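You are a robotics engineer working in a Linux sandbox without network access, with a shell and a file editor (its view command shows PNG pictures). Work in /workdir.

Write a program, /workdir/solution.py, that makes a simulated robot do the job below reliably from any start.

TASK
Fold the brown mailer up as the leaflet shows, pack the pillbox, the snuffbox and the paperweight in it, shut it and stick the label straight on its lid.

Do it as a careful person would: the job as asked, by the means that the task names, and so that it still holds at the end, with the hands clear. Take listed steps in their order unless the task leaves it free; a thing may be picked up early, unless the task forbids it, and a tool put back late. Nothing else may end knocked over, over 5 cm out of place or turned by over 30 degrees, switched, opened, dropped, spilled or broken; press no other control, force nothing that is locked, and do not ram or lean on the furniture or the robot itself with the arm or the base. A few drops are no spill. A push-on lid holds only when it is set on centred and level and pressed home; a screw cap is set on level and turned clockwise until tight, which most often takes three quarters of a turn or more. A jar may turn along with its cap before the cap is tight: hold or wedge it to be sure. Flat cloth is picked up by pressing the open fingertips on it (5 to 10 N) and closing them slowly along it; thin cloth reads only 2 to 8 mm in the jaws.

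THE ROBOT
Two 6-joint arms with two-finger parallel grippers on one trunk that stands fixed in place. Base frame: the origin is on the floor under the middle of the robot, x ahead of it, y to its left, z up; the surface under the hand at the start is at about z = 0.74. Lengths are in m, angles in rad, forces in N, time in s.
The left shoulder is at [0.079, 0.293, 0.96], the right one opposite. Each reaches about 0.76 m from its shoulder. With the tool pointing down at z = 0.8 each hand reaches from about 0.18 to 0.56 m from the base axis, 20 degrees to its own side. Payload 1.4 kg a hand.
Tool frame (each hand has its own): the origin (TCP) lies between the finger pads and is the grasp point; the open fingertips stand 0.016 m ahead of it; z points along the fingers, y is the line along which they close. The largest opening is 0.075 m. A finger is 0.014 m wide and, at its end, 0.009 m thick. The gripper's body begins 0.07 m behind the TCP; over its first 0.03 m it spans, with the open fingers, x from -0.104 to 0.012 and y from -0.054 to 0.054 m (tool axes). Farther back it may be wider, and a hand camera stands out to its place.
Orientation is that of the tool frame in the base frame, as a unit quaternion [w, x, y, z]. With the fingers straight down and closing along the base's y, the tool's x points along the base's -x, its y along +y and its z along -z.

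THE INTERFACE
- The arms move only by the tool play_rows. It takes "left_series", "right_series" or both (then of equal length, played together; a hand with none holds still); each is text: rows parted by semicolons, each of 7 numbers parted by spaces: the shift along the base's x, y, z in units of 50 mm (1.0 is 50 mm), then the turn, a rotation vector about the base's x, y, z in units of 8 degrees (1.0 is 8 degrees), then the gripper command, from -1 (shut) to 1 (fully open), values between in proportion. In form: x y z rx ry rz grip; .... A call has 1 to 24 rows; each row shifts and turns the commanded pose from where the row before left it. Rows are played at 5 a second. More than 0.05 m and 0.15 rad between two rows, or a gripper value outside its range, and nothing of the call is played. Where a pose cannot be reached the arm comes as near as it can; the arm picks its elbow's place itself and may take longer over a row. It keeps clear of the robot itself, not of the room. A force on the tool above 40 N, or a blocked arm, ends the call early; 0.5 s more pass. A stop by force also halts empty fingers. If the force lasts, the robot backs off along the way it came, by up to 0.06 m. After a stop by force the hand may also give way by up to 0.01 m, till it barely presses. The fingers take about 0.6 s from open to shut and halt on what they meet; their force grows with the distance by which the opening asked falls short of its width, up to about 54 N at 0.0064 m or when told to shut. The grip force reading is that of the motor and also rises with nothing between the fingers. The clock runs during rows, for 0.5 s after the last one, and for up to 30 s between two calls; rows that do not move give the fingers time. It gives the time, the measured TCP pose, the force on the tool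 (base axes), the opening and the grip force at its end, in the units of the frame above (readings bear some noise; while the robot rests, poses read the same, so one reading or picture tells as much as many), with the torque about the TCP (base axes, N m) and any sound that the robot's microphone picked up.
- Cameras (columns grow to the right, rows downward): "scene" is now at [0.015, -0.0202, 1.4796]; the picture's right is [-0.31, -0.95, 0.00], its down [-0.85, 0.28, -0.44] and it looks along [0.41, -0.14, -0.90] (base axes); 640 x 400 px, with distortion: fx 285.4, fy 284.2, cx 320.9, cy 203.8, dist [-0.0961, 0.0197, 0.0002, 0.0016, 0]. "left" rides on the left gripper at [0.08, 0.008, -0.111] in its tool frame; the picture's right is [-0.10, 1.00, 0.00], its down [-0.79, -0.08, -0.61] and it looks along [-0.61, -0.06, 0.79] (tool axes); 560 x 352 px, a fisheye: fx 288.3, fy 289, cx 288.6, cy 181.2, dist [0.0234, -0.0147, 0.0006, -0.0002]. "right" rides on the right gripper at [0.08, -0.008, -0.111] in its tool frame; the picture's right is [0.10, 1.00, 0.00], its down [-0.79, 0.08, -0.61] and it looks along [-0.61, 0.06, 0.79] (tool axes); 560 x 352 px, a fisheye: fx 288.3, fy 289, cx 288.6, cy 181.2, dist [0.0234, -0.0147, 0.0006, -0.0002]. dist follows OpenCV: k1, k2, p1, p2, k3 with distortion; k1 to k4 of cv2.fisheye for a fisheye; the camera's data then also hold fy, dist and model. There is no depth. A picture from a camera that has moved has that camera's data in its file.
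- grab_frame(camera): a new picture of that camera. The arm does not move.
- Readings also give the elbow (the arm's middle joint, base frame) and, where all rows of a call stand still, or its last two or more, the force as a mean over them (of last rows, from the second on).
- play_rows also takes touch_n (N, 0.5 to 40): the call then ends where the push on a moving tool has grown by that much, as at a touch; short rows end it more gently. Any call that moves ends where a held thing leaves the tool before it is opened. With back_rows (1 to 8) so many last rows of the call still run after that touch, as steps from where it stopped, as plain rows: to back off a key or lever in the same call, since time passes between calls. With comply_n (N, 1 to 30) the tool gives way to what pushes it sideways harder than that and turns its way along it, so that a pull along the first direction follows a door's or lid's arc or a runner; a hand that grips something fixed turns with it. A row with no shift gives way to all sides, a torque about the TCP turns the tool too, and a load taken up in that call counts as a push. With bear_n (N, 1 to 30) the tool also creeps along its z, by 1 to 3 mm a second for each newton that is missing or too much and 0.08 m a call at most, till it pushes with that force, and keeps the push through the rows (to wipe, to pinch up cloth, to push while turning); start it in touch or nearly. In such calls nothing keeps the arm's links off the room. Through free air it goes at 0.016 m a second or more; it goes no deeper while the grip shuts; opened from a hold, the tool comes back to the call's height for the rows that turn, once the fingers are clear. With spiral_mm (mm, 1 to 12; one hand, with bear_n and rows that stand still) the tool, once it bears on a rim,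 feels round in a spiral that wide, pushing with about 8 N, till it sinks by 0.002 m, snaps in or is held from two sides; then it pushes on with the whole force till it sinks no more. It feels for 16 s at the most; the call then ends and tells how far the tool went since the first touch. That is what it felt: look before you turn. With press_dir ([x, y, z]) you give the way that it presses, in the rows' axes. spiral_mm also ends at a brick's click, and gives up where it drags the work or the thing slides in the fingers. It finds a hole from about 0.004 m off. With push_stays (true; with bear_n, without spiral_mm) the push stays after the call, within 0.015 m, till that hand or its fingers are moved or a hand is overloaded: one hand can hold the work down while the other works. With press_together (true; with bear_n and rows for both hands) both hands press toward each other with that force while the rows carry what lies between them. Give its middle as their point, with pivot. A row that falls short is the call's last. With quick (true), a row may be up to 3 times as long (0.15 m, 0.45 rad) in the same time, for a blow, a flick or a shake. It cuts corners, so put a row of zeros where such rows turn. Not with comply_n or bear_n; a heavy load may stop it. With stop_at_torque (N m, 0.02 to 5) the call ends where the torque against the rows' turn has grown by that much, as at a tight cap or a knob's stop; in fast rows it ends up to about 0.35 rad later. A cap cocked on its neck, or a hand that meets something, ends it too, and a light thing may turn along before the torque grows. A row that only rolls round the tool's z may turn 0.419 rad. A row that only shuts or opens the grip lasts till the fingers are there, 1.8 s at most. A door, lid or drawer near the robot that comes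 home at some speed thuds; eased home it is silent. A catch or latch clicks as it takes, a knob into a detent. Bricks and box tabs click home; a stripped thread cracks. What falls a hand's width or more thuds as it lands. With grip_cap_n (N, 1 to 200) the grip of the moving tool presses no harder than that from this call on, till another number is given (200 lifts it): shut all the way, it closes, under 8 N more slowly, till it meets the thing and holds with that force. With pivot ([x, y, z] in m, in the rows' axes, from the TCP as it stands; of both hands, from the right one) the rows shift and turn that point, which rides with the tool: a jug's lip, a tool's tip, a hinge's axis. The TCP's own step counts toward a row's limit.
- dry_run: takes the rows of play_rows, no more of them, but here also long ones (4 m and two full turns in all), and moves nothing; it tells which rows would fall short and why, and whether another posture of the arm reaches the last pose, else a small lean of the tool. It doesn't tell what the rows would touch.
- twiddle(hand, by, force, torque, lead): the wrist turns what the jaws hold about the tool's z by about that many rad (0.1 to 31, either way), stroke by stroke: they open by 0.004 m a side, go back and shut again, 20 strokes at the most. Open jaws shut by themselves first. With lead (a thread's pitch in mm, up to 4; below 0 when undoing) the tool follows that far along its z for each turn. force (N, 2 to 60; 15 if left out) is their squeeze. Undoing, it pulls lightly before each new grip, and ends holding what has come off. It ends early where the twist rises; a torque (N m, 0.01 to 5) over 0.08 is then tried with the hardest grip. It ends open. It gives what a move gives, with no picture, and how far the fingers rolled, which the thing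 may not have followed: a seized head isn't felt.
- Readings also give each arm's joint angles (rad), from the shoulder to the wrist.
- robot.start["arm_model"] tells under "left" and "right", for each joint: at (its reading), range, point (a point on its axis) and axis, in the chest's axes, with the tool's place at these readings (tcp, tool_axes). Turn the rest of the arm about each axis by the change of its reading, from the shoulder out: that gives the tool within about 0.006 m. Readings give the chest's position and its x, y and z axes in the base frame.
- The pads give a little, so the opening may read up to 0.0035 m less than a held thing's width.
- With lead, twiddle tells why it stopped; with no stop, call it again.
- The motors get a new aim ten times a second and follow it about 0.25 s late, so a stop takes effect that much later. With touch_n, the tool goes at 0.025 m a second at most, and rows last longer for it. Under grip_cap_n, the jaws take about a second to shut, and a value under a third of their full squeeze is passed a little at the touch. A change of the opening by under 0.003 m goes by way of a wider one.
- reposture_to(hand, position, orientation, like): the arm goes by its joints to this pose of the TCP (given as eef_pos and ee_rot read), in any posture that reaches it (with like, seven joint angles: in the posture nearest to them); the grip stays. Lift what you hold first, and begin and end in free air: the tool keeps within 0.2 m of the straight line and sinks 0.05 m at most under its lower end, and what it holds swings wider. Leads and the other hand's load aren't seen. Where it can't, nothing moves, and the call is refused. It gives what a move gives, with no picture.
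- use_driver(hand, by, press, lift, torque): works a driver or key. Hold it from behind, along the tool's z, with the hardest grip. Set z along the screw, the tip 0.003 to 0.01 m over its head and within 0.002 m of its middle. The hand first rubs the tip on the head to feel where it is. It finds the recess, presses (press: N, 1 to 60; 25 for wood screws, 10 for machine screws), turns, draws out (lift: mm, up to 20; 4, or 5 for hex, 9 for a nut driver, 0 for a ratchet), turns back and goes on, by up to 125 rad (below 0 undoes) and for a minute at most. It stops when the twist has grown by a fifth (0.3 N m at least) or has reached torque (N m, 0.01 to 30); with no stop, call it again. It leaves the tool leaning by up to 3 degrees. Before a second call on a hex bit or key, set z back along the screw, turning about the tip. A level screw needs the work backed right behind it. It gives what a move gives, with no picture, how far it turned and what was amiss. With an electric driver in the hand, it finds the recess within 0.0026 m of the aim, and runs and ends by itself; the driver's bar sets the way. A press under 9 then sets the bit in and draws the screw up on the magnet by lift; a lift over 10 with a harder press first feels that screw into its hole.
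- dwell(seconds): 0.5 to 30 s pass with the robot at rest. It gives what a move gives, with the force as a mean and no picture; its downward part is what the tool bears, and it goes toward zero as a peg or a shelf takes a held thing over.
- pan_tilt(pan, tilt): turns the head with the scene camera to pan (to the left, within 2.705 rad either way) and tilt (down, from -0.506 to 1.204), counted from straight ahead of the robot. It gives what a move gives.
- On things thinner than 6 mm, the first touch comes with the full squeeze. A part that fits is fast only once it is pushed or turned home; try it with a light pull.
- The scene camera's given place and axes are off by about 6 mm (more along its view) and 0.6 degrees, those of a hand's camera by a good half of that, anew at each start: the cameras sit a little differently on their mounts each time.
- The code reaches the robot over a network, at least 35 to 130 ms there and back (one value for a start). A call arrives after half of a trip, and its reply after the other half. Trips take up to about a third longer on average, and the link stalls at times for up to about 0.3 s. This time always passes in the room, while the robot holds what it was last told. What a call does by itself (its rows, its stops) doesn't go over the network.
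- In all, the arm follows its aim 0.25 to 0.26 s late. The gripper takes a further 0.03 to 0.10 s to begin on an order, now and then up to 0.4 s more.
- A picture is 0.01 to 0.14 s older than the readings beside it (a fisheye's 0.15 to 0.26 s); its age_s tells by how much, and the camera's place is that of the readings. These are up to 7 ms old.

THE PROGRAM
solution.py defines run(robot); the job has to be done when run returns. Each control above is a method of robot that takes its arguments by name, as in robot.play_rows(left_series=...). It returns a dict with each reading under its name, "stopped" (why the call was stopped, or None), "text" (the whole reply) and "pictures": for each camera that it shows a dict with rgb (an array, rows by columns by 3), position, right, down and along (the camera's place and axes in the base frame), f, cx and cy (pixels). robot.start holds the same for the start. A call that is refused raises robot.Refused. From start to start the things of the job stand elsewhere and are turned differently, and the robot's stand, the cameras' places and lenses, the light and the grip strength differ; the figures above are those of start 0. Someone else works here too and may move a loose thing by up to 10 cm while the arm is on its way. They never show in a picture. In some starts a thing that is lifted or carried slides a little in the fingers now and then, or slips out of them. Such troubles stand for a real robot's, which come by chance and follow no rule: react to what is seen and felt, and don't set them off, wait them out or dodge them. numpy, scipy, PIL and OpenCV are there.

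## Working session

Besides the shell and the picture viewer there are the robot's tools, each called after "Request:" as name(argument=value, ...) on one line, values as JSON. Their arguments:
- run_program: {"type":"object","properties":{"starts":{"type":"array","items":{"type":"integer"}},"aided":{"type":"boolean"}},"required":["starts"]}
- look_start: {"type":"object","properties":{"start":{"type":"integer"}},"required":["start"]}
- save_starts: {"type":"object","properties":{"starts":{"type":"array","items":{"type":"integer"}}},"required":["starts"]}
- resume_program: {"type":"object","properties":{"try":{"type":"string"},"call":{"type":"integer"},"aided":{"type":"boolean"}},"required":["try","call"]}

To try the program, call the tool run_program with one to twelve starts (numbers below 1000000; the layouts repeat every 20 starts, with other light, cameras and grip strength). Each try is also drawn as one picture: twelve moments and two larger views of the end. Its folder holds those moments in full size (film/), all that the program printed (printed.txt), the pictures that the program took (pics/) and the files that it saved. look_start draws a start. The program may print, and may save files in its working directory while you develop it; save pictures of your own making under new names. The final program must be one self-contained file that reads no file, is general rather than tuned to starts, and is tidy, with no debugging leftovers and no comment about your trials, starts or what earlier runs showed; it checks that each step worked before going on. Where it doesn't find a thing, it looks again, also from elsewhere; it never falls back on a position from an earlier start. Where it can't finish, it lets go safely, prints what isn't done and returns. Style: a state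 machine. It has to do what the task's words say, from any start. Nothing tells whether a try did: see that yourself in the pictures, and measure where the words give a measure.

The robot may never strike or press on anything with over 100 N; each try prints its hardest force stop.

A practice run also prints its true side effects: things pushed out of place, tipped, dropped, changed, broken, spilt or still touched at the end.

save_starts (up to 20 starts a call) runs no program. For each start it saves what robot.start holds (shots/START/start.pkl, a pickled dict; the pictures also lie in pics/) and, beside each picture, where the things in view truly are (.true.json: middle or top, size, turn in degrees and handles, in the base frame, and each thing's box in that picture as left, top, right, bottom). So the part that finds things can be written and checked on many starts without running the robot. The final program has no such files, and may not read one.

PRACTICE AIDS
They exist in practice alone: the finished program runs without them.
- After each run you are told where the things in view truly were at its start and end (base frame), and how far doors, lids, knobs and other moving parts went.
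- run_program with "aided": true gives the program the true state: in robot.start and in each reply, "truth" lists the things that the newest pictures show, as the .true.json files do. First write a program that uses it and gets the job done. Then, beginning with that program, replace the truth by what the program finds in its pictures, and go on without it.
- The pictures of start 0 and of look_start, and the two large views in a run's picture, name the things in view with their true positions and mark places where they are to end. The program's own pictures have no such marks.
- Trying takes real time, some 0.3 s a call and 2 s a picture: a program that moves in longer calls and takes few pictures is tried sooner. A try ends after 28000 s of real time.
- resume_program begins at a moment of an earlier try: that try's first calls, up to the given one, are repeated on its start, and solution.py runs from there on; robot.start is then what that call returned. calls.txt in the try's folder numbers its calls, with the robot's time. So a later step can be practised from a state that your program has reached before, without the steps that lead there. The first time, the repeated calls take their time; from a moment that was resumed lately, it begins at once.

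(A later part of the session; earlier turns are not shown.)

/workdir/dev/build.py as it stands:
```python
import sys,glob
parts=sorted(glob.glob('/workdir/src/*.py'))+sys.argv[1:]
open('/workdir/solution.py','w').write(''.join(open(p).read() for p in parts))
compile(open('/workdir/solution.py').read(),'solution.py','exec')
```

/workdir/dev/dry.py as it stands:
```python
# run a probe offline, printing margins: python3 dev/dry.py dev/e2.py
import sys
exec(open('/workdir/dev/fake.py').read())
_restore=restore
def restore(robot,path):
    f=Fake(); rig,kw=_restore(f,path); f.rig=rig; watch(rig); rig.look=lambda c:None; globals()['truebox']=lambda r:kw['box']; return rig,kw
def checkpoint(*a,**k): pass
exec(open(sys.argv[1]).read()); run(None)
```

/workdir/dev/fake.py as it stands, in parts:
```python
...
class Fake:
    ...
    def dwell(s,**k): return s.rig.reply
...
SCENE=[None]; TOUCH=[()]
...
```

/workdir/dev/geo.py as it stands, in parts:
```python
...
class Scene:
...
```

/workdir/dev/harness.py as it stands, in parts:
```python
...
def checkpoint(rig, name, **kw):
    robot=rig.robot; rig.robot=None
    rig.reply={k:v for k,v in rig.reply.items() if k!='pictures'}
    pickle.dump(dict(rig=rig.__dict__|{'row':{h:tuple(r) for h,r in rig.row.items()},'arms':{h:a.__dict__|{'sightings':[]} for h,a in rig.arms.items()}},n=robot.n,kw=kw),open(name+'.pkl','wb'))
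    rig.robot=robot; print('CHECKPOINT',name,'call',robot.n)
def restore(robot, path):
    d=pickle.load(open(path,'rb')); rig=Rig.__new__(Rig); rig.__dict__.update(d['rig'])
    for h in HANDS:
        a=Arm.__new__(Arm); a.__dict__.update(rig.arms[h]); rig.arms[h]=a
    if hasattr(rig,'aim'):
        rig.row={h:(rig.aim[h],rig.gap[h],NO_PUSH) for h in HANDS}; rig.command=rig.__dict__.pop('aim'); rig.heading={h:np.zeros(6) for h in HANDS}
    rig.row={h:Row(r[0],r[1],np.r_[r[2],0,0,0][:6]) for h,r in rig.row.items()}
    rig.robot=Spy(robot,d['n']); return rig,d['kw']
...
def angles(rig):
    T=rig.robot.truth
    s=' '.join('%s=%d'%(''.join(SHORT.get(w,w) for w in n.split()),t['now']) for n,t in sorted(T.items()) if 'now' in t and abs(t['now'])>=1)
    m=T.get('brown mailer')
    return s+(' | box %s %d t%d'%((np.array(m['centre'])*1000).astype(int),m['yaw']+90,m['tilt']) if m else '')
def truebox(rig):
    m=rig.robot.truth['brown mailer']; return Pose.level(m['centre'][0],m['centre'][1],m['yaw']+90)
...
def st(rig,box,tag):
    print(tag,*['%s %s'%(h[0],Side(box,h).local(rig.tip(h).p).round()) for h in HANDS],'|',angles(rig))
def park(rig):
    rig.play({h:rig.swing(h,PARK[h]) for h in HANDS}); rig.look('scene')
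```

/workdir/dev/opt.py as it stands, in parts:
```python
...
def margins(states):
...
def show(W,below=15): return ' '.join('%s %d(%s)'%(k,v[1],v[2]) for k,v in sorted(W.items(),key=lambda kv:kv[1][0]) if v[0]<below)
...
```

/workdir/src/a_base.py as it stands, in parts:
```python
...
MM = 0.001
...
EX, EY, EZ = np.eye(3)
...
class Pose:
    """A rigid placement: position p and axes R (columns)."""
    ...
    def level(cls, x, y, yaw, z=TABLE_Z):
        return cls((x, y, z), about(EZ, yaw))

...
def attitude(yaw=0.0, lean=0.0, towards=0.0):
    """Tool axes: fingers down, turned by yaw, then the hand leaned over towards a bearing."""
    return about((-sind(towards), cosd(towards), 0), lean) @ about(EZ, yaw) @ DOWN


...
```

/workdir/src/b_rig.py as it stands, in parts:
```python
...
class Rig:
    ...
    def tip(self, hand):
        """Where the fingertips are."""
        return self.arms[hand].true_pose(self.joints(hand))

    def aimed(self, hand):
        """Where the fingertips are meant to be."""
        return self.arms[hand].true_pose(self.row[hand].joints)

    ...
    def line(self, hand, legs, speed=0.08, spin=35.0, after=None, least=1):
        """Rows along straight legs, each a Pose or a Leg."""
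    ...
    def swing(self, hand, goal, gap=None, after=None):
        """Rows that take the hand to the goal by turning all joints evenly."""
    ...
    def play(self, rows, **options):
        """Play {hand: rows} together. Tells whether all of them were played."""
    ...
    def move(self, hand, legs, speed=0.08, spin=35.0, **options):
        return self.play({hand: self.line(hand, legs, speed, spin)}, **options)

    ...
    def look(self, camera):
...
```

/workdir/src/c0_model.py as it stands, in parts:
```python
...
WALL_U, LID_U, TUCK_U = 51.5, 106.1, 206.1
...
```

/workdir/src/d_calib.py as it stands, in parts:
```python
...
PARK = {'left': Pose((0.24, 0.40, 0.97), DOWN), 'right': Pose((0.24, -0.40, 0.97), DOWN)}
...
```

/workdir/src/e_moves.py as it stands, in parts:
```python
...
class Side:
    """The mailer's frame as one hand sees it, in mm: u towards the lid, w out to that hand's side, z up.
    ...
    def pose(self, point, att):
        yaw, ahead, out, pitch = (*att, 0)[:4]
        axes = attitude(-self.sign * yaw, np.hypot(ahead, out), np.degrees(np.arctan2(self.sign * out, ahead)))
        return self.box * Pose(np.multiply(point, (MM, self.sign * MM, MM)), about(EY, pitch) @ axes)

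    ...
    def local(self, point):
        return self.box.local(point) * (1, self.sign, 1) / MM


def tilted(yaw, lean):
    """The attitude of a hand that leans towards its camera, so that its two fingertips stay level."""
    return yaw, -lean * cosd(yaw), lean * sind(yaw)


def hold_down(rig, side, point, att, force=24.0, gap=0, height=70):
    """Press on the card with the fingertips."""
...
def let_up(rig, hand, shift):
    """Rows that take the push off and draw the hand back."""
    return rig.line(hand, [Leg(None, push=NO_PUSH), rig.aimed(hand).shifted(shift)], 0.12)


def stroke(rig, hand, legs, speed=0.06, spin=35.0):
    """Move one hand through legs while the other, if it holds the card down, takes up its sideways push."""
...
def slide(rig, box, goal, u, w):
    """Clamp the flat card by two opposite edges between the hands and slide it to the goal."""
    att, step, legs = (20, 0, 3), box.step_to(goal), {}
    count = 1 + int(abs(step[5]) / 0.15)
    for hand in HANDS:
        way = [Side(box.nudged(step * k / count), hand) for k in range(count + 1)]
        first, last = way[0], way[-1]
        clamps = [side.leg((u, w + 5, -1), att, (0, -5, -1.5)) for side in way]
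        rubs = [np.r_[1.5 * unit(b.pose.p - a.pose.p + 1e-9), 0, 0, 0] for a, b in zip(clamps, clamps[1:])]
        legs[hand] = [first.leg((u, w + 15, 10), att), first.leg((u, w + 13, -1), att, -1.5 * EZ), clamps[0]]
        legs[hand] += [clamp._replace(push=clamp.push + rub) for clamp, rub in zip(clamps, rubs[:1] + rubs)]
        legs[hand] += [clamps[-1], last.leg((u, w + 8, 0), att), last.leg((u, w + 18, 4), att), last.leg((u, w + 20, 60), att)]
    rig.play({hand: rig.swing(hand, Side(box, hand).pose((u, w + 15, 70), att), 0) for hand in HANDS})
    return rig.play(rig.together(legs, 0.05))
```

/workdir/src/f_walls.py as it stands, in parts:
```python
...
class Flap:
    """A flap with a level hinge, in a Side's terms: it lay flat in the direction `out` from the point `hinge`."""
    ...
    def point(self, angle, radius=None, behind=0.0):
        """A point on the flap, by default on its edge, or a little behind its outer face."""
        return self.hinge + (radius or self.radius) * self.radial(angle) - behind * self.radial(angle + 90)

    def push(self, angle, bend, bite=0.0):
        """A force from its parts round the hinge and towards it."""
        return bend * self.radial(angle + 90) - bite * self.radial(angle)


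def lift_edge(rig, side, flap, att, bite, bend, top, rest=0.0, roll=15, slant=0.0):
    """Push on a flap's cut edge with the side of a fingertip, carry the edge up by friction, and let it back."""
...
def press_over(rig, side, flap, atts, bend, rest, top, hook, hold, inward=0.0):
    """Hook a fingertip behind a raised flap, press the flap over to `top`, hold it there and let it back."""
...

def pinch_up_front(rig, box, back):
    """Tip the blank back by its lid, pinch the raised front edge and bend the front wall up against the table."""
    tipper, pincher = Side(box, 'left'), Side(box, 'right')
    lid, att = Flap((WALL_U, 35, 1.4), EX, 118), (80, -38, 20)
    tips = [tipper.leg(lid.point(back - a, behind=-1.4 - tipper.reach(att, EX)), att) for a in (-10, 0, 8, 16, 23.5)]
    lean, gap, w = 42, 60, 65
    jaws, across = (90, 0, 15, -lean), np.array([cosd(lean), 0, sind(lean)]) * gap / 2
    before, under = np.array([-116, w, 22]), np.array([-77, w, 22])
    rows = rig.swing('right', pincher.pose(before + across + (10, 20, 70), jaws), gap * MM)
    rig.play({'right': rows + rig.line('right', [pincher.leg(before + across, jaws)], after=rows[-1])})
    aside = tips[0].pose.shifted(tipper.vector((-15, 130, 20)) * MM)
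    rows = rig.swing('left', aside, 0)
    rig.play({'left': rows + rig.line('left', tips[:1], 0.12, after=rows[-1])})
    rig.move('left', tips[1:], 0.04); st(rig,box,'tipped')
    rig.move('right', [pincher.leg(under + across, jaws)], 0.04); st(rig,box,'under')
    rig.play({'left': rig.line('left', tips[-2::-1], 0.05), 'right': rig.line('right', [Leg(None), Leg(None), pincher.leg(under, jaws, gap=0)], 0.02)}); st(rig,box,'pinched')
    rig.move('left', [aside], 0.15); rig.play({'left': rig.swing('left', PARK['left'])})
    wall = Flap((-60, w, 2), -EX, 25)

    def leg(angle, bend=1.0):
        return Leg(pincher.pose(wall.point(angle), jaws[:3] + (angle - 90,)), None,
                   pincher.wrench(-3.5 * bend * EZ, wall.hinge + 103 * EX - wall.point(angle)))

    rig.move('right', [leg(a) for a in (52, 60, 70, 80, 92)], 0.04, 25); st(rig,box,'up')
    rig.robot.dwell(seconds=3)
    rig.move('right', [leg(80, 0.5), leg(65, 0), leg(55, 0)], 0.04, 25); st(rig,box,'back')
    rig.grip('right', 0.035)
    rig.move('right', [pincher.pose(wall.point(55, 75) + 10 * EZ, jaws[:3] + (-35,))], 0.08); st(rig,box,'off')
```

```bash
cd /workdir; for t in 034 035 040; do echo == $t; sed -n '/^def run/,$p' runs/${t}_start16/solution.py; cat runs/${t}_start16/printed.txt | tail -12; done; sed -n '/^def lift_edge/,/^def press_over/p' runs/034_start16/solution.py
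```

```text
== 034
def run(robot):
    rig,kw=restore(robot,'/workdir/runs/030_start16/p1.pkl'); box=kw['box']
    L,R=Side(box,'left'),Side(box,'right')
    att=(-45,-12,15)
    rig.play({'left':rig.swing('left',L.pose((150,200,120),att),0)})
    rig.look('left')
    rig.play({'left':rig.swing('left',L.pose((212,104,60),att))})
    hold_down(rig,R,(0,0,3),(90,-12,15))
    flap=Flap((WALL_U,104,1.4),EX,143)
    lift_edge(rig,L,flap,att,6,2.5,36,slant=-1.5); st(rig,box,'off')
    lift_edge(rig,L,flap,att,4,2.5,90,10,slant=-1.2); st(rig,box,'off')
    rig.move('left',[L.pose((190,190,130),att)])
    rig.play({'right':let_up(rig,'right',(0,0,0.06))})
    rig.play({h:rig.swing(h,PARK[h]) for h in HANDS}); rig.look('scene')
    slide(rig,truebox(rig),Pose.level(0.35,0,0),-25,214); box=truebox(rig); st(rig,box,'drag')
    checkpoint(rig,'p2',box=box)
  start [ 4.6 -0.  -0.2]
  top [169.4 102.8  84.3] B=26 Llidw=12 lid=13 | box [305  -1 741] -1 t0
off l [222. 103.  42.] r [-5.  5. -1.] | B=6 lid=-1 | box [305  -1 741] -1 t0
  start [  7.7  -0.9 -24.9]
  top [ 61.4 103.9 126.2] B=80 Llidw=12 lid=12 | box [305  -1 741] -1 t0
   [call 67] None ['the right forearm leant on something, up to 5 N']
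off l [196. 104.  70.] r [-4.  5. -1.] | B=36 Llidw=2 | box [305  -1 741] -1 t0
drag l [-27. 236.  60.] r [-20. 236.  59.] |  | box [347   0 741] -1 t0
CHECKPOINT p2 call 74
== 035
def run(robot):
    rig,kw=restore(robot,'/workdir/runs/034_start16/p2.pkl'); box=kw['box']
    L,R=Side(box,'left'),Side(box,'right')
    rig.play({'right':rig.swing('right',R.pose((150,220,160),(-45,-12,15)),0)})
    rig.look('right')
    hold_down(rig,L,(0,135,3),(0,0,35))
    press_over(rig,R,Flap((WALL_U,104,1.4),EX,143),((-45,-12,15),(-45,0,15),(-45,10,15)),2.9,36,153,27,8); st(rig,box,'off')
    rig.play({'left':let_up(rig,'left',(0,0.03,0.06))})
    rig.play({h:rig.swing(h,PARK[h]) for h in HANDS}); rig.look('scene'); st(rig,box,'end')
    checkpoint(rig,'p3',box=truebox(rig))
  top [-38.4 108.4  55.2] [-49.8 104.   58.1] LBe=-8 LFe=1 Llidw=2 RBe=-1 Rlidw=22 | box [341  -2 741] -3 t0
  held LBe=-8 LFe=1 Llidw=2 RBe=-4 Rlidw=22 | box [341  -2 741] -3 t0
off l [ -2. 135.   0.] r [ 98. 106. 165.] | B=79 LBe=-1 LFe=1 Llidw=2 lid=1 Rlidw=10 | box [341  -2 741] -3 t0
end l [-115.  397.  231.] r [-102.  402.  229.] | LFe=1 Llidw=2 Rlidw=10 | box [341  -2 742] -3 t0
CHECKPOINT p3 call 85
== 040
def run(robot):
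    rig,kw=restore(robot,'/workdir/runs/036_start16/p4.pkl'); box=kw['box']
    goal=Pose.level(0.402,0,0)
    slide(rig,box,goal,-25,214); park(rig); box=truebox(rig) if rig.robot.truth else goal; st(rig,box,'slid')
    checkpoint(rig,'p4',box=box)
    pinch_up_front(rig,box,77)
    park(rig); st(rig,box,'end')
    checkpoint(rig,'p5',box=truebox(rig))
slid l [-175.  397.  231.] r [-149.  405.  229.] | LFe=1 Rlidw=10 | box [400  -2 741] -2 t0
CHECKPOINT p4 call 95
tipped l [111.  35. 105.] r [-95.  66.  57.] | B=70 LBe=-2 Llidw=2 Rlidw=10 | box [402  -2 753] -2 t13
under l [111.  35. 105.] r [-56.  67.  57.] | B=70 LBe=-2 Llidw=2 Rlidw=10 | box [412  -1 749] 1 t8
pinched l [ 50.  34. 119.] r [-78.  66.  36.] | B=69 LBe=-2 Llidw=2 Rlidw=10 | box [411  -1 741] 0 t0
up l [-176.  397.  231.] r [-73.  76.  24.] | B=69 LFe=1 RBe=-1 Rlidw=10 | box [411  -1 741] 0 t0
back l [-176.  397.  231.] r [-77.  66.  26.] | B=69 LFe=1 RBe=-1 Rlidw=10 | box [411  -1 741] 0 t0
off l [-176.  397.  231.] r [-103.   66.   72.] | B=69 LFe=1 RBe=-1 Rlidw=10 | box [411  -1 741] 0 t0
end l [-176.  397.  231.] r [-147.  404.  229.] | LFe=1 Rlidw=10 | box [411  -1 741] 0 t0
CHECKPOINT p5 call 109
def lift_edge(rig, side, flap, att, bite, bend, top, rest=0.0, roll=15, slant=0.0):
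    """Push on a flap's cut edge with the side of a fingertip, carry the edge up by friction, and let it back."""
    foot, att = flap.point(rest) * (1, 1, 0) - EZ, np.array(att, float)
    stroke(rig, side.hand, [side.leg(foot + 15 * flap.out + 10 * EZ, att), side.leg(foot + 12 * flap.out, att, -1.5 * EZ),
                            side.leg(foot + 4 * flap.out, att, -5 * flap.out - 1.5 * EZ)], 0.05)
    offset = side.local(rig.tip(side.hand).p) - flap.point(rest)
    print('  start', offset)
    angles = np.r_[rest + np.array([0, 4, 8, 13]), np.linspace(rest + 20, top, int((top - rest) / 10))]
    legs = []
    for angle in angles:
        share = min((angle - rest) / 16, 1)
        push = flap.push(angle, bend * share, bite) + slant * cosd(angle) * EY
        legs.append(side.leg(flap.point(angle) + offset, att + np.r_[0, flap.out[:2]] * roll * share, push))
    stroke(rig, side.hand, legs)
    print('  top', side.local(rig.tip(side.hand).p), globals()['angles'](rig))
    back = np.linspace(top, 0.45 * top, 4)
    legs = [side.leg(flap.point(angle) + offset + k * 4 * flap.out, att) for k, angle in enumerate(back)]
    stroke(rig, side.hand, legs + [side.leg(flap.point(back[-1]) + offset + 28 * flap.out, att)], 0.1)


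# ---- DEV HARNESS
import pickle, os, time, traceback
np.set_printoptions(linewidth=200, suppress=True, precision=1)
class Spy:
    def __init__(s, robot, n=0): s.r=robot; s.start=robot.start; s.Refused=robot.Refused; s.n=n; s.truth={}
    def __getattr__(s, name):
        def call(**k):
            s.n+=1
            r=getattr(s.r,name)(**k)
            if r.get('truth') and name!='dry_run': s.truth={t['name'].replace('brown mailer ',''):t for t in r['truth']}
            if name=='play_rows':
                ex=[l for l in r['text'].split('\n') if not l.startswith(('left_','right_','clock','chest','head','left joints','right joints','stops so far'))]
                if ex or r['stopped']: print('   [call %d]'%s.n,r['stopped'],ex)
            return r
        return call
def checkpoint(rig, name, **kw):
    robot=rig.robot; rig.robot=None
    rig.reply={k:v for k,v in rig.reply.items() if k!='pictures'}
    pickle.dump(dict(rig=rig.__dict__|{'row':{h:tuple(r) for h,r in rig.row.items()},'arms':{h:a.__dict__|{'sightings':[]} for h,a in rig.arms.items()}},n=robot.n,kw=kw),open(name+'.pkl','wb'))
    rig.robot=robot; print('CHECKPOINT',name,'call',robot.n)
def restore(robot, path):
    d=pickle.load(open(path,'rb')); rig=Rig.__new__(Rig); rig.__dict__.update(d['rig'])
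    for h in HANDS:
        a=Arm.__new__(Arm); a.__dict__.update(rig.arms[h]); rig.arms[h]=a
    if hasattr(rig,'aim'):
        rig.row={h:(rig.aim[h],rig.gap[h],NO_PUSH) for h in HANDS}; rig.command=rig.__dict__.pop('aim'); rig.heading={h:np.zeros(6) for h in HANDS}
    rig.row={h:Row(*r) for h,r in rig.row.items()}
    rig.robot=Spy(robot,d['n']); return rig,d['kw']
def _mkpose(p,R): return Pose(p,R)
import sys, types
_m=types.ModuleType('devmod'); _m._mkpose=_mkpose; _mkpose.__module__='devmod'; sys.modules['devmod']=_m
Pose.__reduce__=lambda s:(_mkpose,(s.p,s.R))
SHORT={'right':'R','left':'L','outer':'o','inner':'i','wall':'','top':'t','front':'F','back':'B','ear':'e','lid':'lid','wing':'w','tuck':'tuck','flap':''}
def angles(rig):
    T=rig.robot.truth
    s=' '.join('%s=%d'%(''.join(SHORT.get(w,w) for w in n.split()),t['now']) for n,t in sorted(T.items()) if 'now' in t and abs(t['now'])>=1)
    m=T.get('brown mailer')
    return s+(' | box %s %d t%d'%((np.array(m['centre'])*1000).astype(int),m['yaw']+90,m['tilt']) if m else '')
def truebox(rig):
    m=rig.robot.truth['brown mailer']; return Pose.level(m['centre'][0],m['centre'][1],m['yaw']+90)
def report(rig,box,tag,hands=HANDS):
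    print(tag,*['%s %s F%s'%(h[0],box.local(rig.tip(h).p)*1000,np.array(rig.reply[h+'_wrist_force'])@box.R) for h in hands],'|',angles(rig))
def BP(box,u,v,z,yaw=0,lean=0,towards=0):
    return box*Pose(np.array([u,v,z])*MM,attitude(yaw,lean,towards))
def rep(rig,box,tag,hands=HANDS,look=False):
    if look: rig.look('scene')
    print(tag,*['%s %s d%s F%s'%(h[0],box.local(rig.tip(h).p)*1000,(rig.aimed(h).p-rig.tip(h).p)@box.R*1000,np.array(rig.reply[h+'_wrist_force'])@box.R) for h in hands],'|',angles(rig))
LOG=[]
def klog(rig):
    for h in HANDS:
        q=rig.joints(h); tip,pts,ax=rig.arms[h].chain(q); tcp=(tip*TIP.inverse()).p
        tau=np.cross(ax,tcp-pts)@np.array(rig.reply[h+'_wrist_force'])+ax@np.array(rig.reply[h+'_torque'])
        LOG.append((h,rig.command[h]-q,tau,rig.heading[h].copy(),q))
    pickle.dump(LOG,open('klog.pkl','wb'))
def FP(box,u,v,z,yaw,lean,towards,y):
    "pose that puts the point (0,y,0) of the tip frame at u,v,z"
    return BP(box,u,v,z,yaw,lean,towards)*Pose((0,-y*MM,0))
def lag(rig,h):
    a=rig.arms[h]; s=a.read_pose(rig.joints(h)).step_to(a.read_pose(rig.command[h])); return 'lag %d mm %d deg'%(np.linalg.norm(s[:3])*1000,np.degrees(np.linalg.norm(s[3:])))
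def st(rig,box,tag):
    print(tag,*['%s %s'%(h[0],Side(box,h).local(rig.tip(h).p).round()) for h in HANDS],'|',angles(rig))
def run(robot):
    rig,kw=restore(robot,'/workdir/runs/030_start16/p1.pkl'); box=kw['box']
    L,R=Side(box,'left'),Side(box,'right')
    att=(-45,-12,15)
    rig.play({'left':rig.swing('left',L.pose((150,200,120),att),0)})
    rig.look('left')
    rig.play({'left':rig.swing('left',L.pose((212,104,60),att))})
    hold_down(rig,R,(0,0,3),(90,-12,15))
    flap=Flap((WALL_U,104,1.4),EX,143)
    lift_edge(rig,L,flap,att,6,2.5,36,slant=-1.5); st(rig,box,'off')
    lift_edge(rig,L,flap,att,4,2.5,90,10,slant=-1.2); st(rig,box,'off')
    rig.move('left',[L.pose((190,190,130),att)])
    rig.play({'right':let_up(rig,'right',(0,0,0.06))})
    rig.play({h:rig.swing(h,PARK[h]) for h in HANDS}); rig.look('scene')
    slide(rig,truebox(rig),Pose.level(0.35,0,0),-25,214); box=truebox(rig); st(rig,box,'drag')
    checkpoint(rig,'p2',box=box)
```

View /workdir/runs/043_start16/film.png

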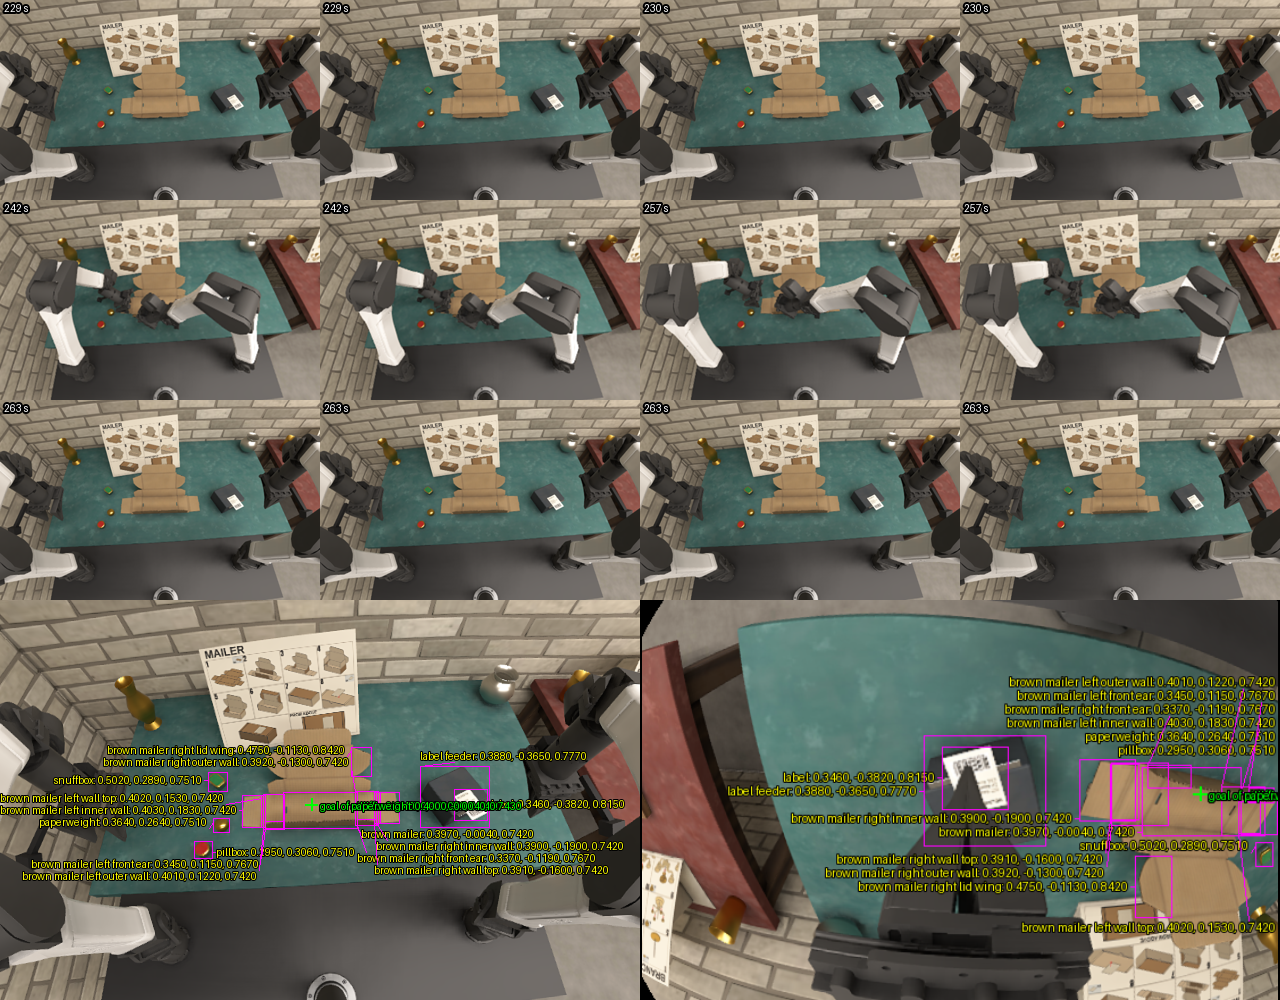

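```bash
cd /workdir
python3 - <<'E'
s=open('/workdir/src/f_walls.py').read()
a=s.index('def press_over'); b=s.index('def pinch_up_front')
new='''def press_over(rig, side, flap, way, bend, rest, top, hold):
    """Hook a fingertip behind a raised flap, press the flap over to `top`, hold it there and let it back.

    The way gives, at some angles of the flap, the tip's (radius, distance behind the flap) and the hand's attitude.
    """
    def leg(angle, push=True, clear=0.0):
        radius, behind, *att = (np.interp(angle, list(way), part) for part in zip(*way.values()))
        force = bend * np.clip((angle - rest) / 35, 0, 1)
        return side.leg(flap.point(angle, radius, behind) + clear * flap.out, att, flap.push(angle, force, 0.3 * force + 0.7) * push)

    def drawn(pose):
        return pose * Pose((0, 0, -0.06))

    first = leg(rest, False, 14).pose
    rows = rig.swing(side.hand, drawn(first), 0)
    rig.play({side.hand: rows + rig.line(side.hand, [first], after=rows[-1])})
    stroke(rig, side.hand, [leg(angle) for angle in np.linspace(rest, top, 2 + int((top - rest) / 10))])
    print('  top', side.local(rig.tip(side.hand).p), side.local(rig.aimed(side.hand).p), angles(rig))
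    rig.robot.dwell(seconds=hold)
    legs = [leg(angle, False) for angle in np.linspace(top - 10, 100, 4)] + [leg(90, False, 4), leg(80, False, 10)]
    stroke(rig, side.hand, legs + [drawn(legs[-1].pose)], 0.1)


BACK_WAY = {10: (150, 17, -70, 0, 30, 0), 36: (137, 37, -70, 0, 30, 0), 60: (122, 30, -70, 0, 30, 0), 90: (110, 15, -70, 0, 30, 0),
            110: (105, 8, -70, 0, 30, 0), 150: (102, 5, -70, 0, 30, 0)}
FRONT_WAY = {44: (47, 15, 70, 0, 41, -9), 70: (41, 10, 70, 0, 41, -12), 90: (39, 7, 70, 0, 41, -15), 150: (39, 5, 70, 0, 41, -6)}


'''
open('/workdir/src/f_walls.py','w').write(s[:a]+new+s[b:])
E
cat >> dev/harness.py <<'E'
def scene(box,touch=(),**a):
    if 'SCENE' in globals():
        a={k.replace('_',' '):v for k,v in a.items()}; TOUCH[0]=touch
        SCENE[0]=Scene(box,a)
E
cat > dev/e2.py <<'E'
def run(robot):
    rig,kw=restore(robot,'/workdir/runs/030_start16/p1.pkl'); box=kw['box']
    L,R=Side(box,'left'),Side(box,'right')
    att=(-45,-12,15); scene(box)
    rig.play({'right':rig.swing('right',R.pose((150,200,120),att),0)})
    rig.look('right')
    rig.play({'right':rig.swing('right',R.pose((212,104,60),att))})
    hold_down(rig,L,(0,0,3),(90,-18,25))
    flap=Flap((WALL_U,104,1.4),EX,143)
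    lift_edge(rig,R,flap,att,6,2.5,36,slant=-1.5); st(rig,box,'off')
    lift_edge(rig,R,flap,att,4,2.5,85,8,slant=-1.2); st(rig,box,'off')
    scene(box,back=36)
    rig.move('right',[R.pose((190,170,130),att)])
    rig.play({'left':let_up(rig,'left',(0,0.03,0.06))})
    checkpoint(rig,'p2',box=box)
    hold_down(rig,L,(-10,172,3),tilted(92,42),22,60); st(rig,box,'hold')
    press_over(rig,R,Flap((WALL_U,75,1.4),EX,143),BACK_WAY,3.4,36,160,6); st(rig,box,'off')
    scene(box,back=88)
    rig.play({'left':let_up(rig,'left',(0,0.03,0.08))})
    park(rig); st(rig,box,'end')
    checkpoint(rig,'p3',box=truebox(rig))
E
python3 dev/dry.py dev/e2.py; python3 dev/build.py dev/harness.py dev/e2.py
cat > dev/g2.py <<'E'
exec(open('/workdir/dev/opt.py').read())
box=Pose.level(0.305,0,0);L,R=Side(box,'left'),Side(box,'right')
f=Flap((WALL_U,75,1.4),EX,143); H=L.leg((-10,172,3),tilted(92,42),(0,0,-22),60)
for a in (36,50,60,75,90,110,130,150,160):
    r,b,*att=(np.interp(a,list(BACK_WAY),p) for p in zip(*BACK_WAY.values()))
    leg=R.leg(f.point(a,r,b),att,f.push(a,3.4,1.7))
    print(a,show(margins([(Scene(box,{'back':a}),{'right':(leg,()),'left':(H,())})]),12))
E
python3 dev/g2.py
```

```text
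run<<module>     
run<<module>     
hold_down<run    l.block 2(body@23/24)
stroke<lift_edge l.block 2(body@0/11)
  start [ 8.1 -0.  -0.7]
stroke<lift_edge l.block 3(body@0/11)
  top [175.3 104.   84.8] 
stroke<lift_edge l.block 2(body@2/7)
off l [0. 0. 3.] r [225. 104.  41.] | 
stroke<lift_edge l.block 2(body@0/9)
  start [  8.1  -0.  -20.6]
stroke<lift_edge l.block 3(body@0/19) real 15(link@18/19)
  top [ 72.  104.  123.3] 
stroke<lift_edge l.block 2(body@2/13) real -9(link@2/13)
off l [0. 0. 3.] r [200. 104.  69.] | 
move<run         
run<<module>     l.block 3(body@0/9)
hold_down<run    l.table 17(cam@12/18)
hold l [-10. 172.   3.] r [190. 170. 130.] | 
press_ove<run    r.card 6(finger/lid@9/10)
stroke<press_ove r.card -5(finger/right wing@4/32) l.table 17(cam@0/32)
  top [-42.6  75.   41. ] [-42.6  75.   41. ] 
stroke<press_ove l.table 17(cam@0/14)
off l [-10. 172.   3.] r [101. 105. 162.] | 
run<<module>     l.table 17(cam@0/10)
park<run         l.lim 10(j4@14/15) r.lim 9(j4@12/15)
end l [-72. 399. 230.] r [-58. 401. 230.] | 
36 r.card -2(finger/right wing@0) l.table 17(cam@0)
50 r.card -3(finger/right wing@0) l.table 17(cam@0)
60 r.card -3(finger/right wing@0) l.table 17(cam@0)
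75 r.card -2(finger/right wing@0) l.table 17(cam@0)
90 r.card -2(finger/right wing@0) l.card 11(body/left wing@0) l.table 17(cam@0)
110 r.card 0(tip/lid@0) l.table 17(cam@0) l.card 18(body/left wing@0)
130 r.card 0(tip/lid@0) l.table 17(cam@0)
150 r.card 0(tip/lid@0) l.table 17(cam@0)
160 r.card 0(tip/right wing@0) l.table 17(cam@0)
```

```bash
cd /workdir; sed -i 's/4,2.5,85,8,slant/4,2.5,74,8,slant/; s/BACK_WAY,3.4,36,160/BACK_WAY,3.4,32,160/; s/scene(box,back=36)/scene(box,back=32)/' dev/e2.py; python3 dev/dry.py dev/e2.py | grep -E 'real|other|card'; python3 dev/build.py dev/harness.py dev/e2.py
```

```text
stroke<lift_edge l.block 2(body@2/10) real 5(link@2/10)
press_ove<run    r.card 4(finger/lid@9/10)
stroke<press_ove r.card -6(finger/right wing@2/32) l.table 17(cam@0/32)
```

Request:
resume_program(try="030_start16", call=57, aided=true)

```text
start 16: the program ran to its end; ended at 150 s after 21 calls; force stops 0; side effects: none; picture: runs/044_start16/film.png
truly, at the start (base frame, m): brown mailer middle [0.369, -0.034, 0.741], turned -101.0 degrees; pillbox middle [0.295, 0.306, 0.751], turned -124.0 degrees; brown mailer inside top [0.373, -0.035, 0.743], turned -101.0 degrees; snuffbox middle [0.502, 0.289, 0.751], turned -43.0 degrees; paperweight middle [0.364, 0.264, 0.751], turned -109.0 degrees; label middle [0.346, -0.382, 0.815], turned -68.0 degrees; label feeder middle [0.388, -0.365, 0.777], turned -68.0 degrees; brown mailer left front ear middle [0.316, 0.096, 0.741], turned to -0.0 degrees (shut 90.0, open 0.0); brown mailer left inner wall middle [0.406, 0.149, 0.741], turned to -0.0 degrees (shut 90.0, open 0.0); brown mailer left wall top middle [0.4, 0.12, 0.741], turned to -0.0 degrees (shut 90.0, open 0.0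); brown mailer left outer wall middle [0.394, 0.09, 0.741], turned to -0.0 degrees (shut 90.0, open 0.0); brown mailer front wall middle [0.292, -0.018, 0.741], turned to 0.0 degrees (shut 90.0, open 0.0); brown mailer left back ear middle [0.469, 0.066, 0.741], turned to 0.0 degrees (shut 90.0, open 0.0); brown mailer right inner wall middle [0.333, -0.217, 0.741], turned to 0.0 degrees (shut 90.0, open 0.0); brown mailer back wall middle [0.447, -0.049, 0.741], turned to -0.0 degrees (shut 90.0, open 0.0); brown mailer right wall top middle [0.339, -0.188, 0.741], turned to -0.0 degrees (shut 90.0, open 0.0)
truly, at the end (base frame, m): brown mailer middle [0.305, -0.001, 0.742], turned -92.0 degrees; pillbox middle [0.295, 0.306, 0.751], turned -124.0 degrees; brown mailer inside top [0.309, -0.001, 0.743], turned -92.0 degrees; snuffbox middle [0.502, 0.289, 0.751], turned -43.0 degrees; paperweight middle [0.364, 0.264, 0.751], turned -109.0 degrees; label middle [0.346, -0.382, 0.815], turned -68.0 degrees; label feeder middle [0.388, -0.365, 0.777], turned -68.0 degrees; brown mailer right inner wall middle [0.3, -0.188, 0.742], turned to -0.0 degrees (shut 90.0, open 0.0); brown mailer left inner wall middle [0.311, 0.185, 0.742], turned to 0.4 degrees (shut 90.0, open 0.0); brown mailer right lid wing middle [0.347, -0.11, 0.845], turned to 1.4 degrees (shut 90.0, open 0.0); brown mailer left lid wing middle [0.354, 0.104, 0.845], turned to 0.0 degrees (shut 90.0, open 0.0); brown mailer right wall top middle [0.301, -0.158, 0.742], turned to -0.0 degrees (shut 90.0, open 0.0); brown mailer left wall top middle [0.31, 0.155, 0.742], turned to -0.4 degrees (shut 90.0, open 0.0); brown mailer right outer wall middle [0.302, -0.127, 0.742], turned to 0.0 degrees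 (shut 90.0, open 0.0); brown mailer left front ear middle [0.231, 0.118, 0.742], turned to 0.6 degrees (shut 90.0, open 0.0); brown mailer right front ear middle [0.225, -0.116, 0.742], turned to 0.1 degrees (shut 90.0, open 0.0)
truly, parts that move: brown mailer left front ear turns from 90 (shut) to 0 (open) degrees: -0 at the start, -0 to 0.6 on the way, 0.6 at the end; brown mailer left inner wall turns from 90 (shut) to 0 (open) degrees: -0 at the start, -0 to 0.9 on the way, 0.4 at the end; brown mailer left wall top turns from 90 (shut) to 0 (open) degrees: -0 at the start, -0.7 to -0 on the way, -0.4 at the end; brown mailer left outer wall turns from 90 (shut) to 0 (open) degrees: -0 at the start, -0.3 to -0 on the way, 0 at the end; brown mailer front wall turns from 90 (shut) to 0 (open) degrees: 0 at the start, 0 to 0 on the way, 0 at the end; brown mailer left back ear turns from 90 (shut) to 0 (open) degrees: 0 at the start, -9.5 to 0.2 on the way, -1 at the end; brown mailer right inner wall turns from 90 (shut) to 0 (open) degrees: 0 at the start, 0 to 0 on the way, -0 at the end; brown mailer back wall turns from 90 (shut) to 0 (open) degrees: -0 at the start, -0 to 63 on the way, 24.7 at the end
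  start [ 4.3  0.2 -0.5]
  top [169.6 103.9  82.3] B=26 lid=13 Rlidw=12 | box [305  -1 741] -2 t0
off l [-7.  5. -2.] r [220. 105.  41.] | B=5 lid=-1 | box [305  -1 741] -2 t0
  start [  7.8  -0.4 -20.4]
  top [100.8 104.6 120.5] B=63 lid=12 Rlidw=10 | box [305  -1 741] -2 t0
off l [-6.  5. -2.] r [204. 104.  59.] | B=26 Rlidw=1 | box [305  -1 741] -2 t0
CHECKPOINT p2 call 69
hold l [-11. 174.   2.] r [188. 171. 128.] | Rlidw=1 | box [305   0 742] -2 t0
  top [-37.3  76.5  39.7] [-42.6  75.   41. ] LBe=-6 lid=40 RBe=-6 Rlidw=4 | box [305  -1 742] -2 t0
off l [-12. 173.   2.] r [ 98. 105. 160.] | LBe=-1 lid=20 RBe=-1 Rlidw=1 | box [305  -1 742] -2 t0
end l [-73. 398. 230.] r [-61. 402. 229.] | Rlidw=1 | box [305  -1 742] -2 t0
CHECKPOINT p3 call 78
```

```bash
cd /workdir
python3 - <<'E'
s=open('/workdir/src/f_walls.py').read()
s=s.replace("force = bend * np.clip((angle - rest) / 35, 0, 1)","force = bend / (radius * MM) * np.clip((angle - rest) / 35, 0, 1)")
s=s.replace("110: (105, 8, -70, 0, 30, 0), 150: (102, 5, -70, 0, 30, 0)}","110: (92, 9, -70, 8, 30, 0), 128: (68, 6, -70, 8, 30, 0), 150: (62, 5, -70, 0, 30, 0)}")
open('/workdir/src/f_walls.py','w').write(s)
E
cat > dev/e2.py <<'E'
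def run(robot):
    rig,kw=restore(robot,'/workdir/runs/044_start16/p2.pkl'); box=kw['box']
    L,R=Side(box,'left'),Side(box,'right')
    scene(box,back=26)
    hold_down(rig,L,(-10,172,3),tilted(92,42),22,60); st(rig,box,'hold')
    press_over(rig,R,Flap((WALL_U,75,1.4),EX,143),BACK_WAY,0.40,26,158,6); st(rig,box,'off')
    scene(box,back=88)
    rig.play({'left':let_up(rig,'left',(0,0.03,0.08))})
    park(rig); st(rig,box,'end'); side_look(rig,box)
    checkpoint(rig,'p3',box=truebox(rig))
E
cat >> dev/harness.py <<'E'
def side_look(rig,box,hand='right'):
    if 'SCENE' in globals(): return
    S=Side(box,hand); rig.play({hand:rig.swing(hand,S.pose((10,250,150),(-90,0,0)))}); rig.look(hand); st(rig,box,'side'); rig.play({hand:rig.swing(hand,PARK[hand])})
E
python3 dev/dry.py dev/e2.py | grep -E 'real|other|card|block'; python3 dev/g2.py; python3 dev/build.py dev/harness.py dev/e2.py; cat runs/044_start16/calls.txt | tail -30
```

```text
press_ove<run    r.card 1(finger/tuck@9/10)
stroke<press_ove r.card -6(finger/right wing@2/29) l.table 17(cam@0/29)
36 r.card -2(finger/right wing@0) l.table 17(cam@0)
50 r.card -3(finger/right wing@0) l.table 17(cam@0)
60 r.card -3(finger/right wing@0) l.table 17(cam@0)
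75 r.card -2(finger/right wing@0) l.table 17(cam@0)
90 r.card -2(finger/right wing@0) l.card 11(body/left wing@0) l.table 17(cam@0)
110 r.card 0(tip/lid@0) l.table 17(cam@0) l.card 18(body/left wing@0)
130 r.card 0(tip/lid@0) l.table 17(cam@0)
150 r.card 0(tip/lid@0) l.table 17(cam@0)
160 r.card 0(tip/lid@0) l.table 17(cam@0)
49 67.3 s play_rows
50 68.1 s play_rows
51 68.2 s grab_frame
52 74.6 s play_rows
53 74.0 s grab_frame
54 74.2 s grab_frame
55 77.9 s play_rows
56 84.2 s play_rows
57 87.0 s play_rows
58 89.6 s play_rows
59 89.6 s grab_frame
60 91.1 s play_rows
61 96.5 s play_rows
62 99.4 s play_rows
63 102.2 s play_rows
64 104.9 s play_rows
65 107.3 s play_rows
66 111.4 s play_rows
67 114.1 s play_rows
68 116.1 s play_rows
69 118.6 s play_rows
70 122.8 s play_rows
71 125.5 s play_rows
72 131.0 s play_rows
73 133.2 s play_rows
74 139.8 s dwell
75 143.3 s play_rows
76 145.9 s play_rows
77 149.6 s play_rows
78 149.7 s grab_frame
```

```bash
cd /workdir; python3 - <<'E'
s=open('/workdir/src/f_walls.py').read()
s=s.replace("radius, behind, *att = (","radius, behind, w, *att = (")
s=s.replace("flap.point(angle, radius, behind) + clear * flap.out","flap.point(angle, radius, behind) + w * EY + clear * flap.out")
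a=s.index('BACK_WAY = '); b=s.index('def pinch_up_front')
s=s[:a]+'''BACK_WAY = {10: (150, 17, 86, -70, 0, 30, 0), 36: (137, 37, 84, -70, 0, 30, 0), 60: (122, 30, 82, -70, 0, 30, 0), 90: (110, 15, 76, -70, 0, 30, 0),
            110: (92, 9, 70, -70, 8, 30, 0), 128: (68, 6, 66, -70, 8, 30, 0), 150: (62, 5, 66, -70, 0, 30, 0)}
FRONT_WAY = {44: (47, 15, -78, 70, 0, 41, -9), 70: (41, 10, -78, 70, 0, 41, -12), 90: (39, 7, -78, 70, 0, 41, -15), 150: (39, 5, -78, 70, 0, 41, -6)}


'''+s[b:]
open('/workdir/src/f_walls.py','w').write(s)
E
sed -i 's/Flap((WALL_U,75,1.4),EX,143),BACK/Flap((WALL_U,0,1.4),EX,143),BACK/' dev/e2.py; python3 dev/dry.py dev/e2.py | grep -E 'real|other|card|block';  python3 dev/build.py dev/harness.py dev/e2.py
```

```text
press_ove<run    r.card 7(finger/right wing@9/10)
stroke<press_ove r.card -5(tip/right wing@4/29) l.table 17(cam@0/29)
```

Request:
resume_program(try="044_start16", call=69, aided=true)

```text
start 16: the program ran to its end; ended at 156 s after 12 calls; force stops 0; side effects: none; picture: runs/045_start16/film.png
truly, at the start (base frame, m): brown mailer middle [0.369, -0.034, 0.741], turned -101.0 degrees; pillbox middle [0.295, 0.306, 0.751], turned -124.0 degrees; brown mailer inside top [0.373, -0.035, 0.743], turned -101.0 degrees; snuffbox middle [0.502, 0.289, 0.751], turned -43.0 degrees; paperweight middle [0.364, 0.264, 0.751], turned -109.0 degrees; label middle [0.346, -0.382, 0.815], turned -68.0 degrees; label feeder middle [0.388, -0.365, 0.777], turned -68.0 degrees; brown mailer left front ear middle [0.316, 0.096, 0.741], turned to -0.0 degrees (shut 90.0, open 0.0); brown mailer left inner wall middle [0.406, 0.149, 0.741], turned to -0.0 degrees (shut 90.0, open 0.0); brown mailer left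 wall top middle [0.4, 0.12, 0.741], turned to -0.0 degrees (shut 90.0, open 0.0); brown mailer left outer wall middle [0.394, 0.09, 0.741], turned to -0.0 degrees (shut 90.0, open 0.0); brown mailer front wall middle [0.292, -0.018, 0.741], turned to 0.0 degrees (shut 90.0, open 0.0); brown mailer left back ear middle [0.469, 0.066, 0.741], turned to 0.0 degrees (shut 90.0, open 0.0); brown mailer right inner wall middle [0.333, -0.217, 0.741], turned to 0.0 degrees (shut 90.0, open 0.0); brown mailer back wall middle [0.447, -0.049, 0.741], turned to -0.0 degrees (shut 90.0, open 0.0); brown mailer right wall top middle [0.339, -0.188, 0.741], turned to -0.0 degrees (shut 90.0, open 0.0)
truly, at the end (base frame, m): brown mailer middle [0.306, -0.001, 0.742], turned -92.0 degrees; pillbox middle [0.295, 0.306, 0.751], turned -124.0 degrees; brown mailer inside top [0.31, -0.001, 0.743], turned -92.0 degrees; snuffbox middle [0.502, 0.289, 0.751], turned -43.0 degrees; paperweight middle [0.364, 0.264, 0.751], turned -109.0 degrees; label middle [0.346, -0.382, 0.815], turned -68.0 degrees; label feeder middle [0.388, -0.365, 0.777], turned -68.0 degrees; brown mailer right inner wall middle [0.3, -0.188, 0.742], turned to -0.0 degrees (shut 90.0, open 0.0); brown mailer left inner wall middle [0.311, 0.186, 0.741], turned to 0.7 degrees (shut 90.0, open 0.0); brown mailer right lid wing middle [0.333, -0.109, 0.842], turned to 1.3 degrees (shut 90.0, open 0.0); brown mailer left lid wing middle [0.339, 0.105, 0.842], turned to 0.0 degrees (shut 90.0, open 0.0); brown mailer right wall top middle [0.301, -0.158, 0.742], turned to -0.0 degrees (shut 90.0, open 0.0); brown mailer left wall top middle [0.31, 0.156, 0.742], turned to -0.7 degrees (shut 90.0, open 0.0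); brown mailer right outer wall middle [0.302, -0.127, 0.742], turned to 0.1 degrees (shut 90.0, open 0.0); brown mailer left front ear middle [0.231, 0.119, 0.742], turned to 0.3 degrees (shut 90.0, open 0.0); brown mailer left outer wall middle [0.309, 0.125, 0.742], turned to 0.0 degrees (shut 90.0, open 0.0)
truly, parts that move: brown mailer left front ear turns from 90 (shut) to 0 (open) degrees: -0 at the start, -0 to 0.3 on the way, 0.3 at the end; brown mailer left inner wall turns from 90 (shut) to 0 (open) degrees: -0 at the start, -0 to 0.8 on the way, 0.7 at the end; brown mailer left wall top turns from 90 (shut) to 0 (open) degrees: -0 at the start, -0.7 to -0 on the way, -0.7 at the end; brown mailer left outer wall turns from 90 (shut) to 0 (open) degrees: -0 at the start, -0.1 to -0 on the way, 0 at the end; brown mailer front wall turns from 90 (shut) to 0 (open) degrees: 0 at the start, 0 to 0 on the way, 0 at the end; brown mailer left back ear turns from 90 (shut) to 0 (open) degrees: 0 at the start, -27.3 to 0.2 on the way, -10.6 at the end; brown mailer right inner wall turns from 90 (shut) to 0 (open) degrees: 0 at the start, 0 to 0 on the way, -0 at the end; brown mailer back wall turns from 90 (shut) to 0 (open) degrees: -0 at the start, -0 to 89 on the way, 89 at the end
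hold l [-11. 175.   2.] r [187. 171. 128.] | Rlidw=1 | box [306  -1 742] -2 t0
  top [-20.5  77.3  29.9] [-4.1 66.  29.3] LBe=-9 RBe=-9 Rlidw=10 | box [305  -1 741] -2 t0
off l [-12. 174.   2.] r [ 98. 108. 161.] | LBe=-10 lid=26 RBe=-10 Rlidw=1 tuck=-1 | box [306  -1 742] -2 t0
end l [-73. 399. 230.] r [-61. 402. 230.] | Rlidw=1 | box [306  -1 742] -2 t0
side l [-72. 399. 230.] r [  8. 251. 149.] | B=89 lid=26 RBe=-10 Rlidw=1 tuck=-1 | box [306  -1 742] -2 t0
CHECKPOINT p3 call 81
```

```bash
cd /workdir
python3 - <<'E'
s=open('/workdir/src/f_walls.py').read()
s=s.replace("110: (92, 9, 70, -70, 8, 30, 0), 128: (68, 6, 66, -70, 8, 30, 0), 150: (62, 5, 66, -70, 0, 30, 0)}","110: (102, 8, 70, -70, 0, 30, 0), 150: (98, 5, 70, -70, 0, 30, 0)}")
open('/workdir/src/f_walls.py','w').write(s)
E
cat > dev/e2.py <<'E'
def run(robot):
    rig,kw=restore(robot,'/workdir/runs/044_start16/p2.pkl'); box=kw['box']
    L,R=Side(box,'left'),Side(box,'right')
    scene(box,back=26)
    hold_down(rig,L,(-10,172,3),tilted(92,42),22,60); st(rig,box,'hold')
    press_over(rig,R,Flap((WALL_U,0,1.4),EX,143),BACK_WAY,0.35,26,146,6); st(rig,box,'off')
    scene(box,back=82)
    rig.play({'left':let_up(rig,'left',(0,0.03,0.08))})
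    park(rig); side_look(rig,box); box=truebox(rig)
    goal=Pose.level(0.40,0,0)
    slide(rig,box,goal,-25,214); scene(goal,back=82); park(rig); box=truebox(rig) if rig.robot.truth else goal; st(rig,box,'slid')
    side_look(rig,box)
    checkpoint(rig,'p4',box=box)
    pinch_up_front(rig,box,82)
    park(rig); st(rig,box,'end'); box=truebox(rig) if rig.robot.truth else goal
    checkpoint(rig,'p5',box=box)
    L,R=Side(box,'left'),Side(box,'right')
    scene(box,('front',),back=76,front=44)
    hold_down(rig,L,(-10,170,3),tilted(92,40),22,60); st(rig,box,'hold')
    rig.play({'right':rig.swing('right',R.pose((-110,40,130),(70,0,41)),0)})
    press_over(rig,R,Flap((-WALL_U,0,1.4),-EX,55.2),FRONT_WAY,0.38,44,154,6); st(rig,box,'off')
    rig.play({'left':let_up(rig,'left',(0,0.03,0.08))})
    rig.move('right',[R.pose((-110,60,140),(70,0,41))],0.15)
    park(rig); side_look(rig,box)
    checkpoint(rig,'p6',box=truebox(rig))
E
python3 dev/dry.py dev/e2.py | grep -E 'real|other|card|block';  python3 dev/build.py dev/harness.py dev/e2.py
```

```text
press_ove<run    r.card 7(finger/right wing@9/10)
stroke<press_ove r.card -4(tip/right wing@4/28) l.table 17(cam@0/28)
slide<run        l.block 15(cam@8/33) l.card 2(body/left wing@12/33) r.block 6(cam@8/33) r.card 1(body/right wing@12/33)
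pinch_up_<run    r.block 0(link@21/22)
move<pinch_up_   l.card -13(body/tuck@10/11)
move<pinch_up_   r.block 8(link@0/5)
pinch_up_<run    l.card -11(finger/tuck@0/10) r.block 12(motor@9/10)
move<pinch_up_   r.block 15(motor@0/10)
move<pinch_up_   r.block 16(body@3/4)
stroke<press_ove r.card 3(finger/front@2/14) l.table 22(cam@0/14)
stroke<press_ove r.card 7(cam/front@2/11) l.table 22(cam@0/11)
```

```bash
cd /workdir; sed -i 's/att, step, legs = (20, 0, 3)/att, step, legs = (8, 0, 8)/' src/e_moves.py; python3 dev/dry.py dev/e2.py | grep -E 'slide';  python3 dev/build.py dev/harness.py dev/e2.py
```

```text
slide<run        
slide<run        l.block 14(cam@8/33) r.block 7(cam@8/33)
```

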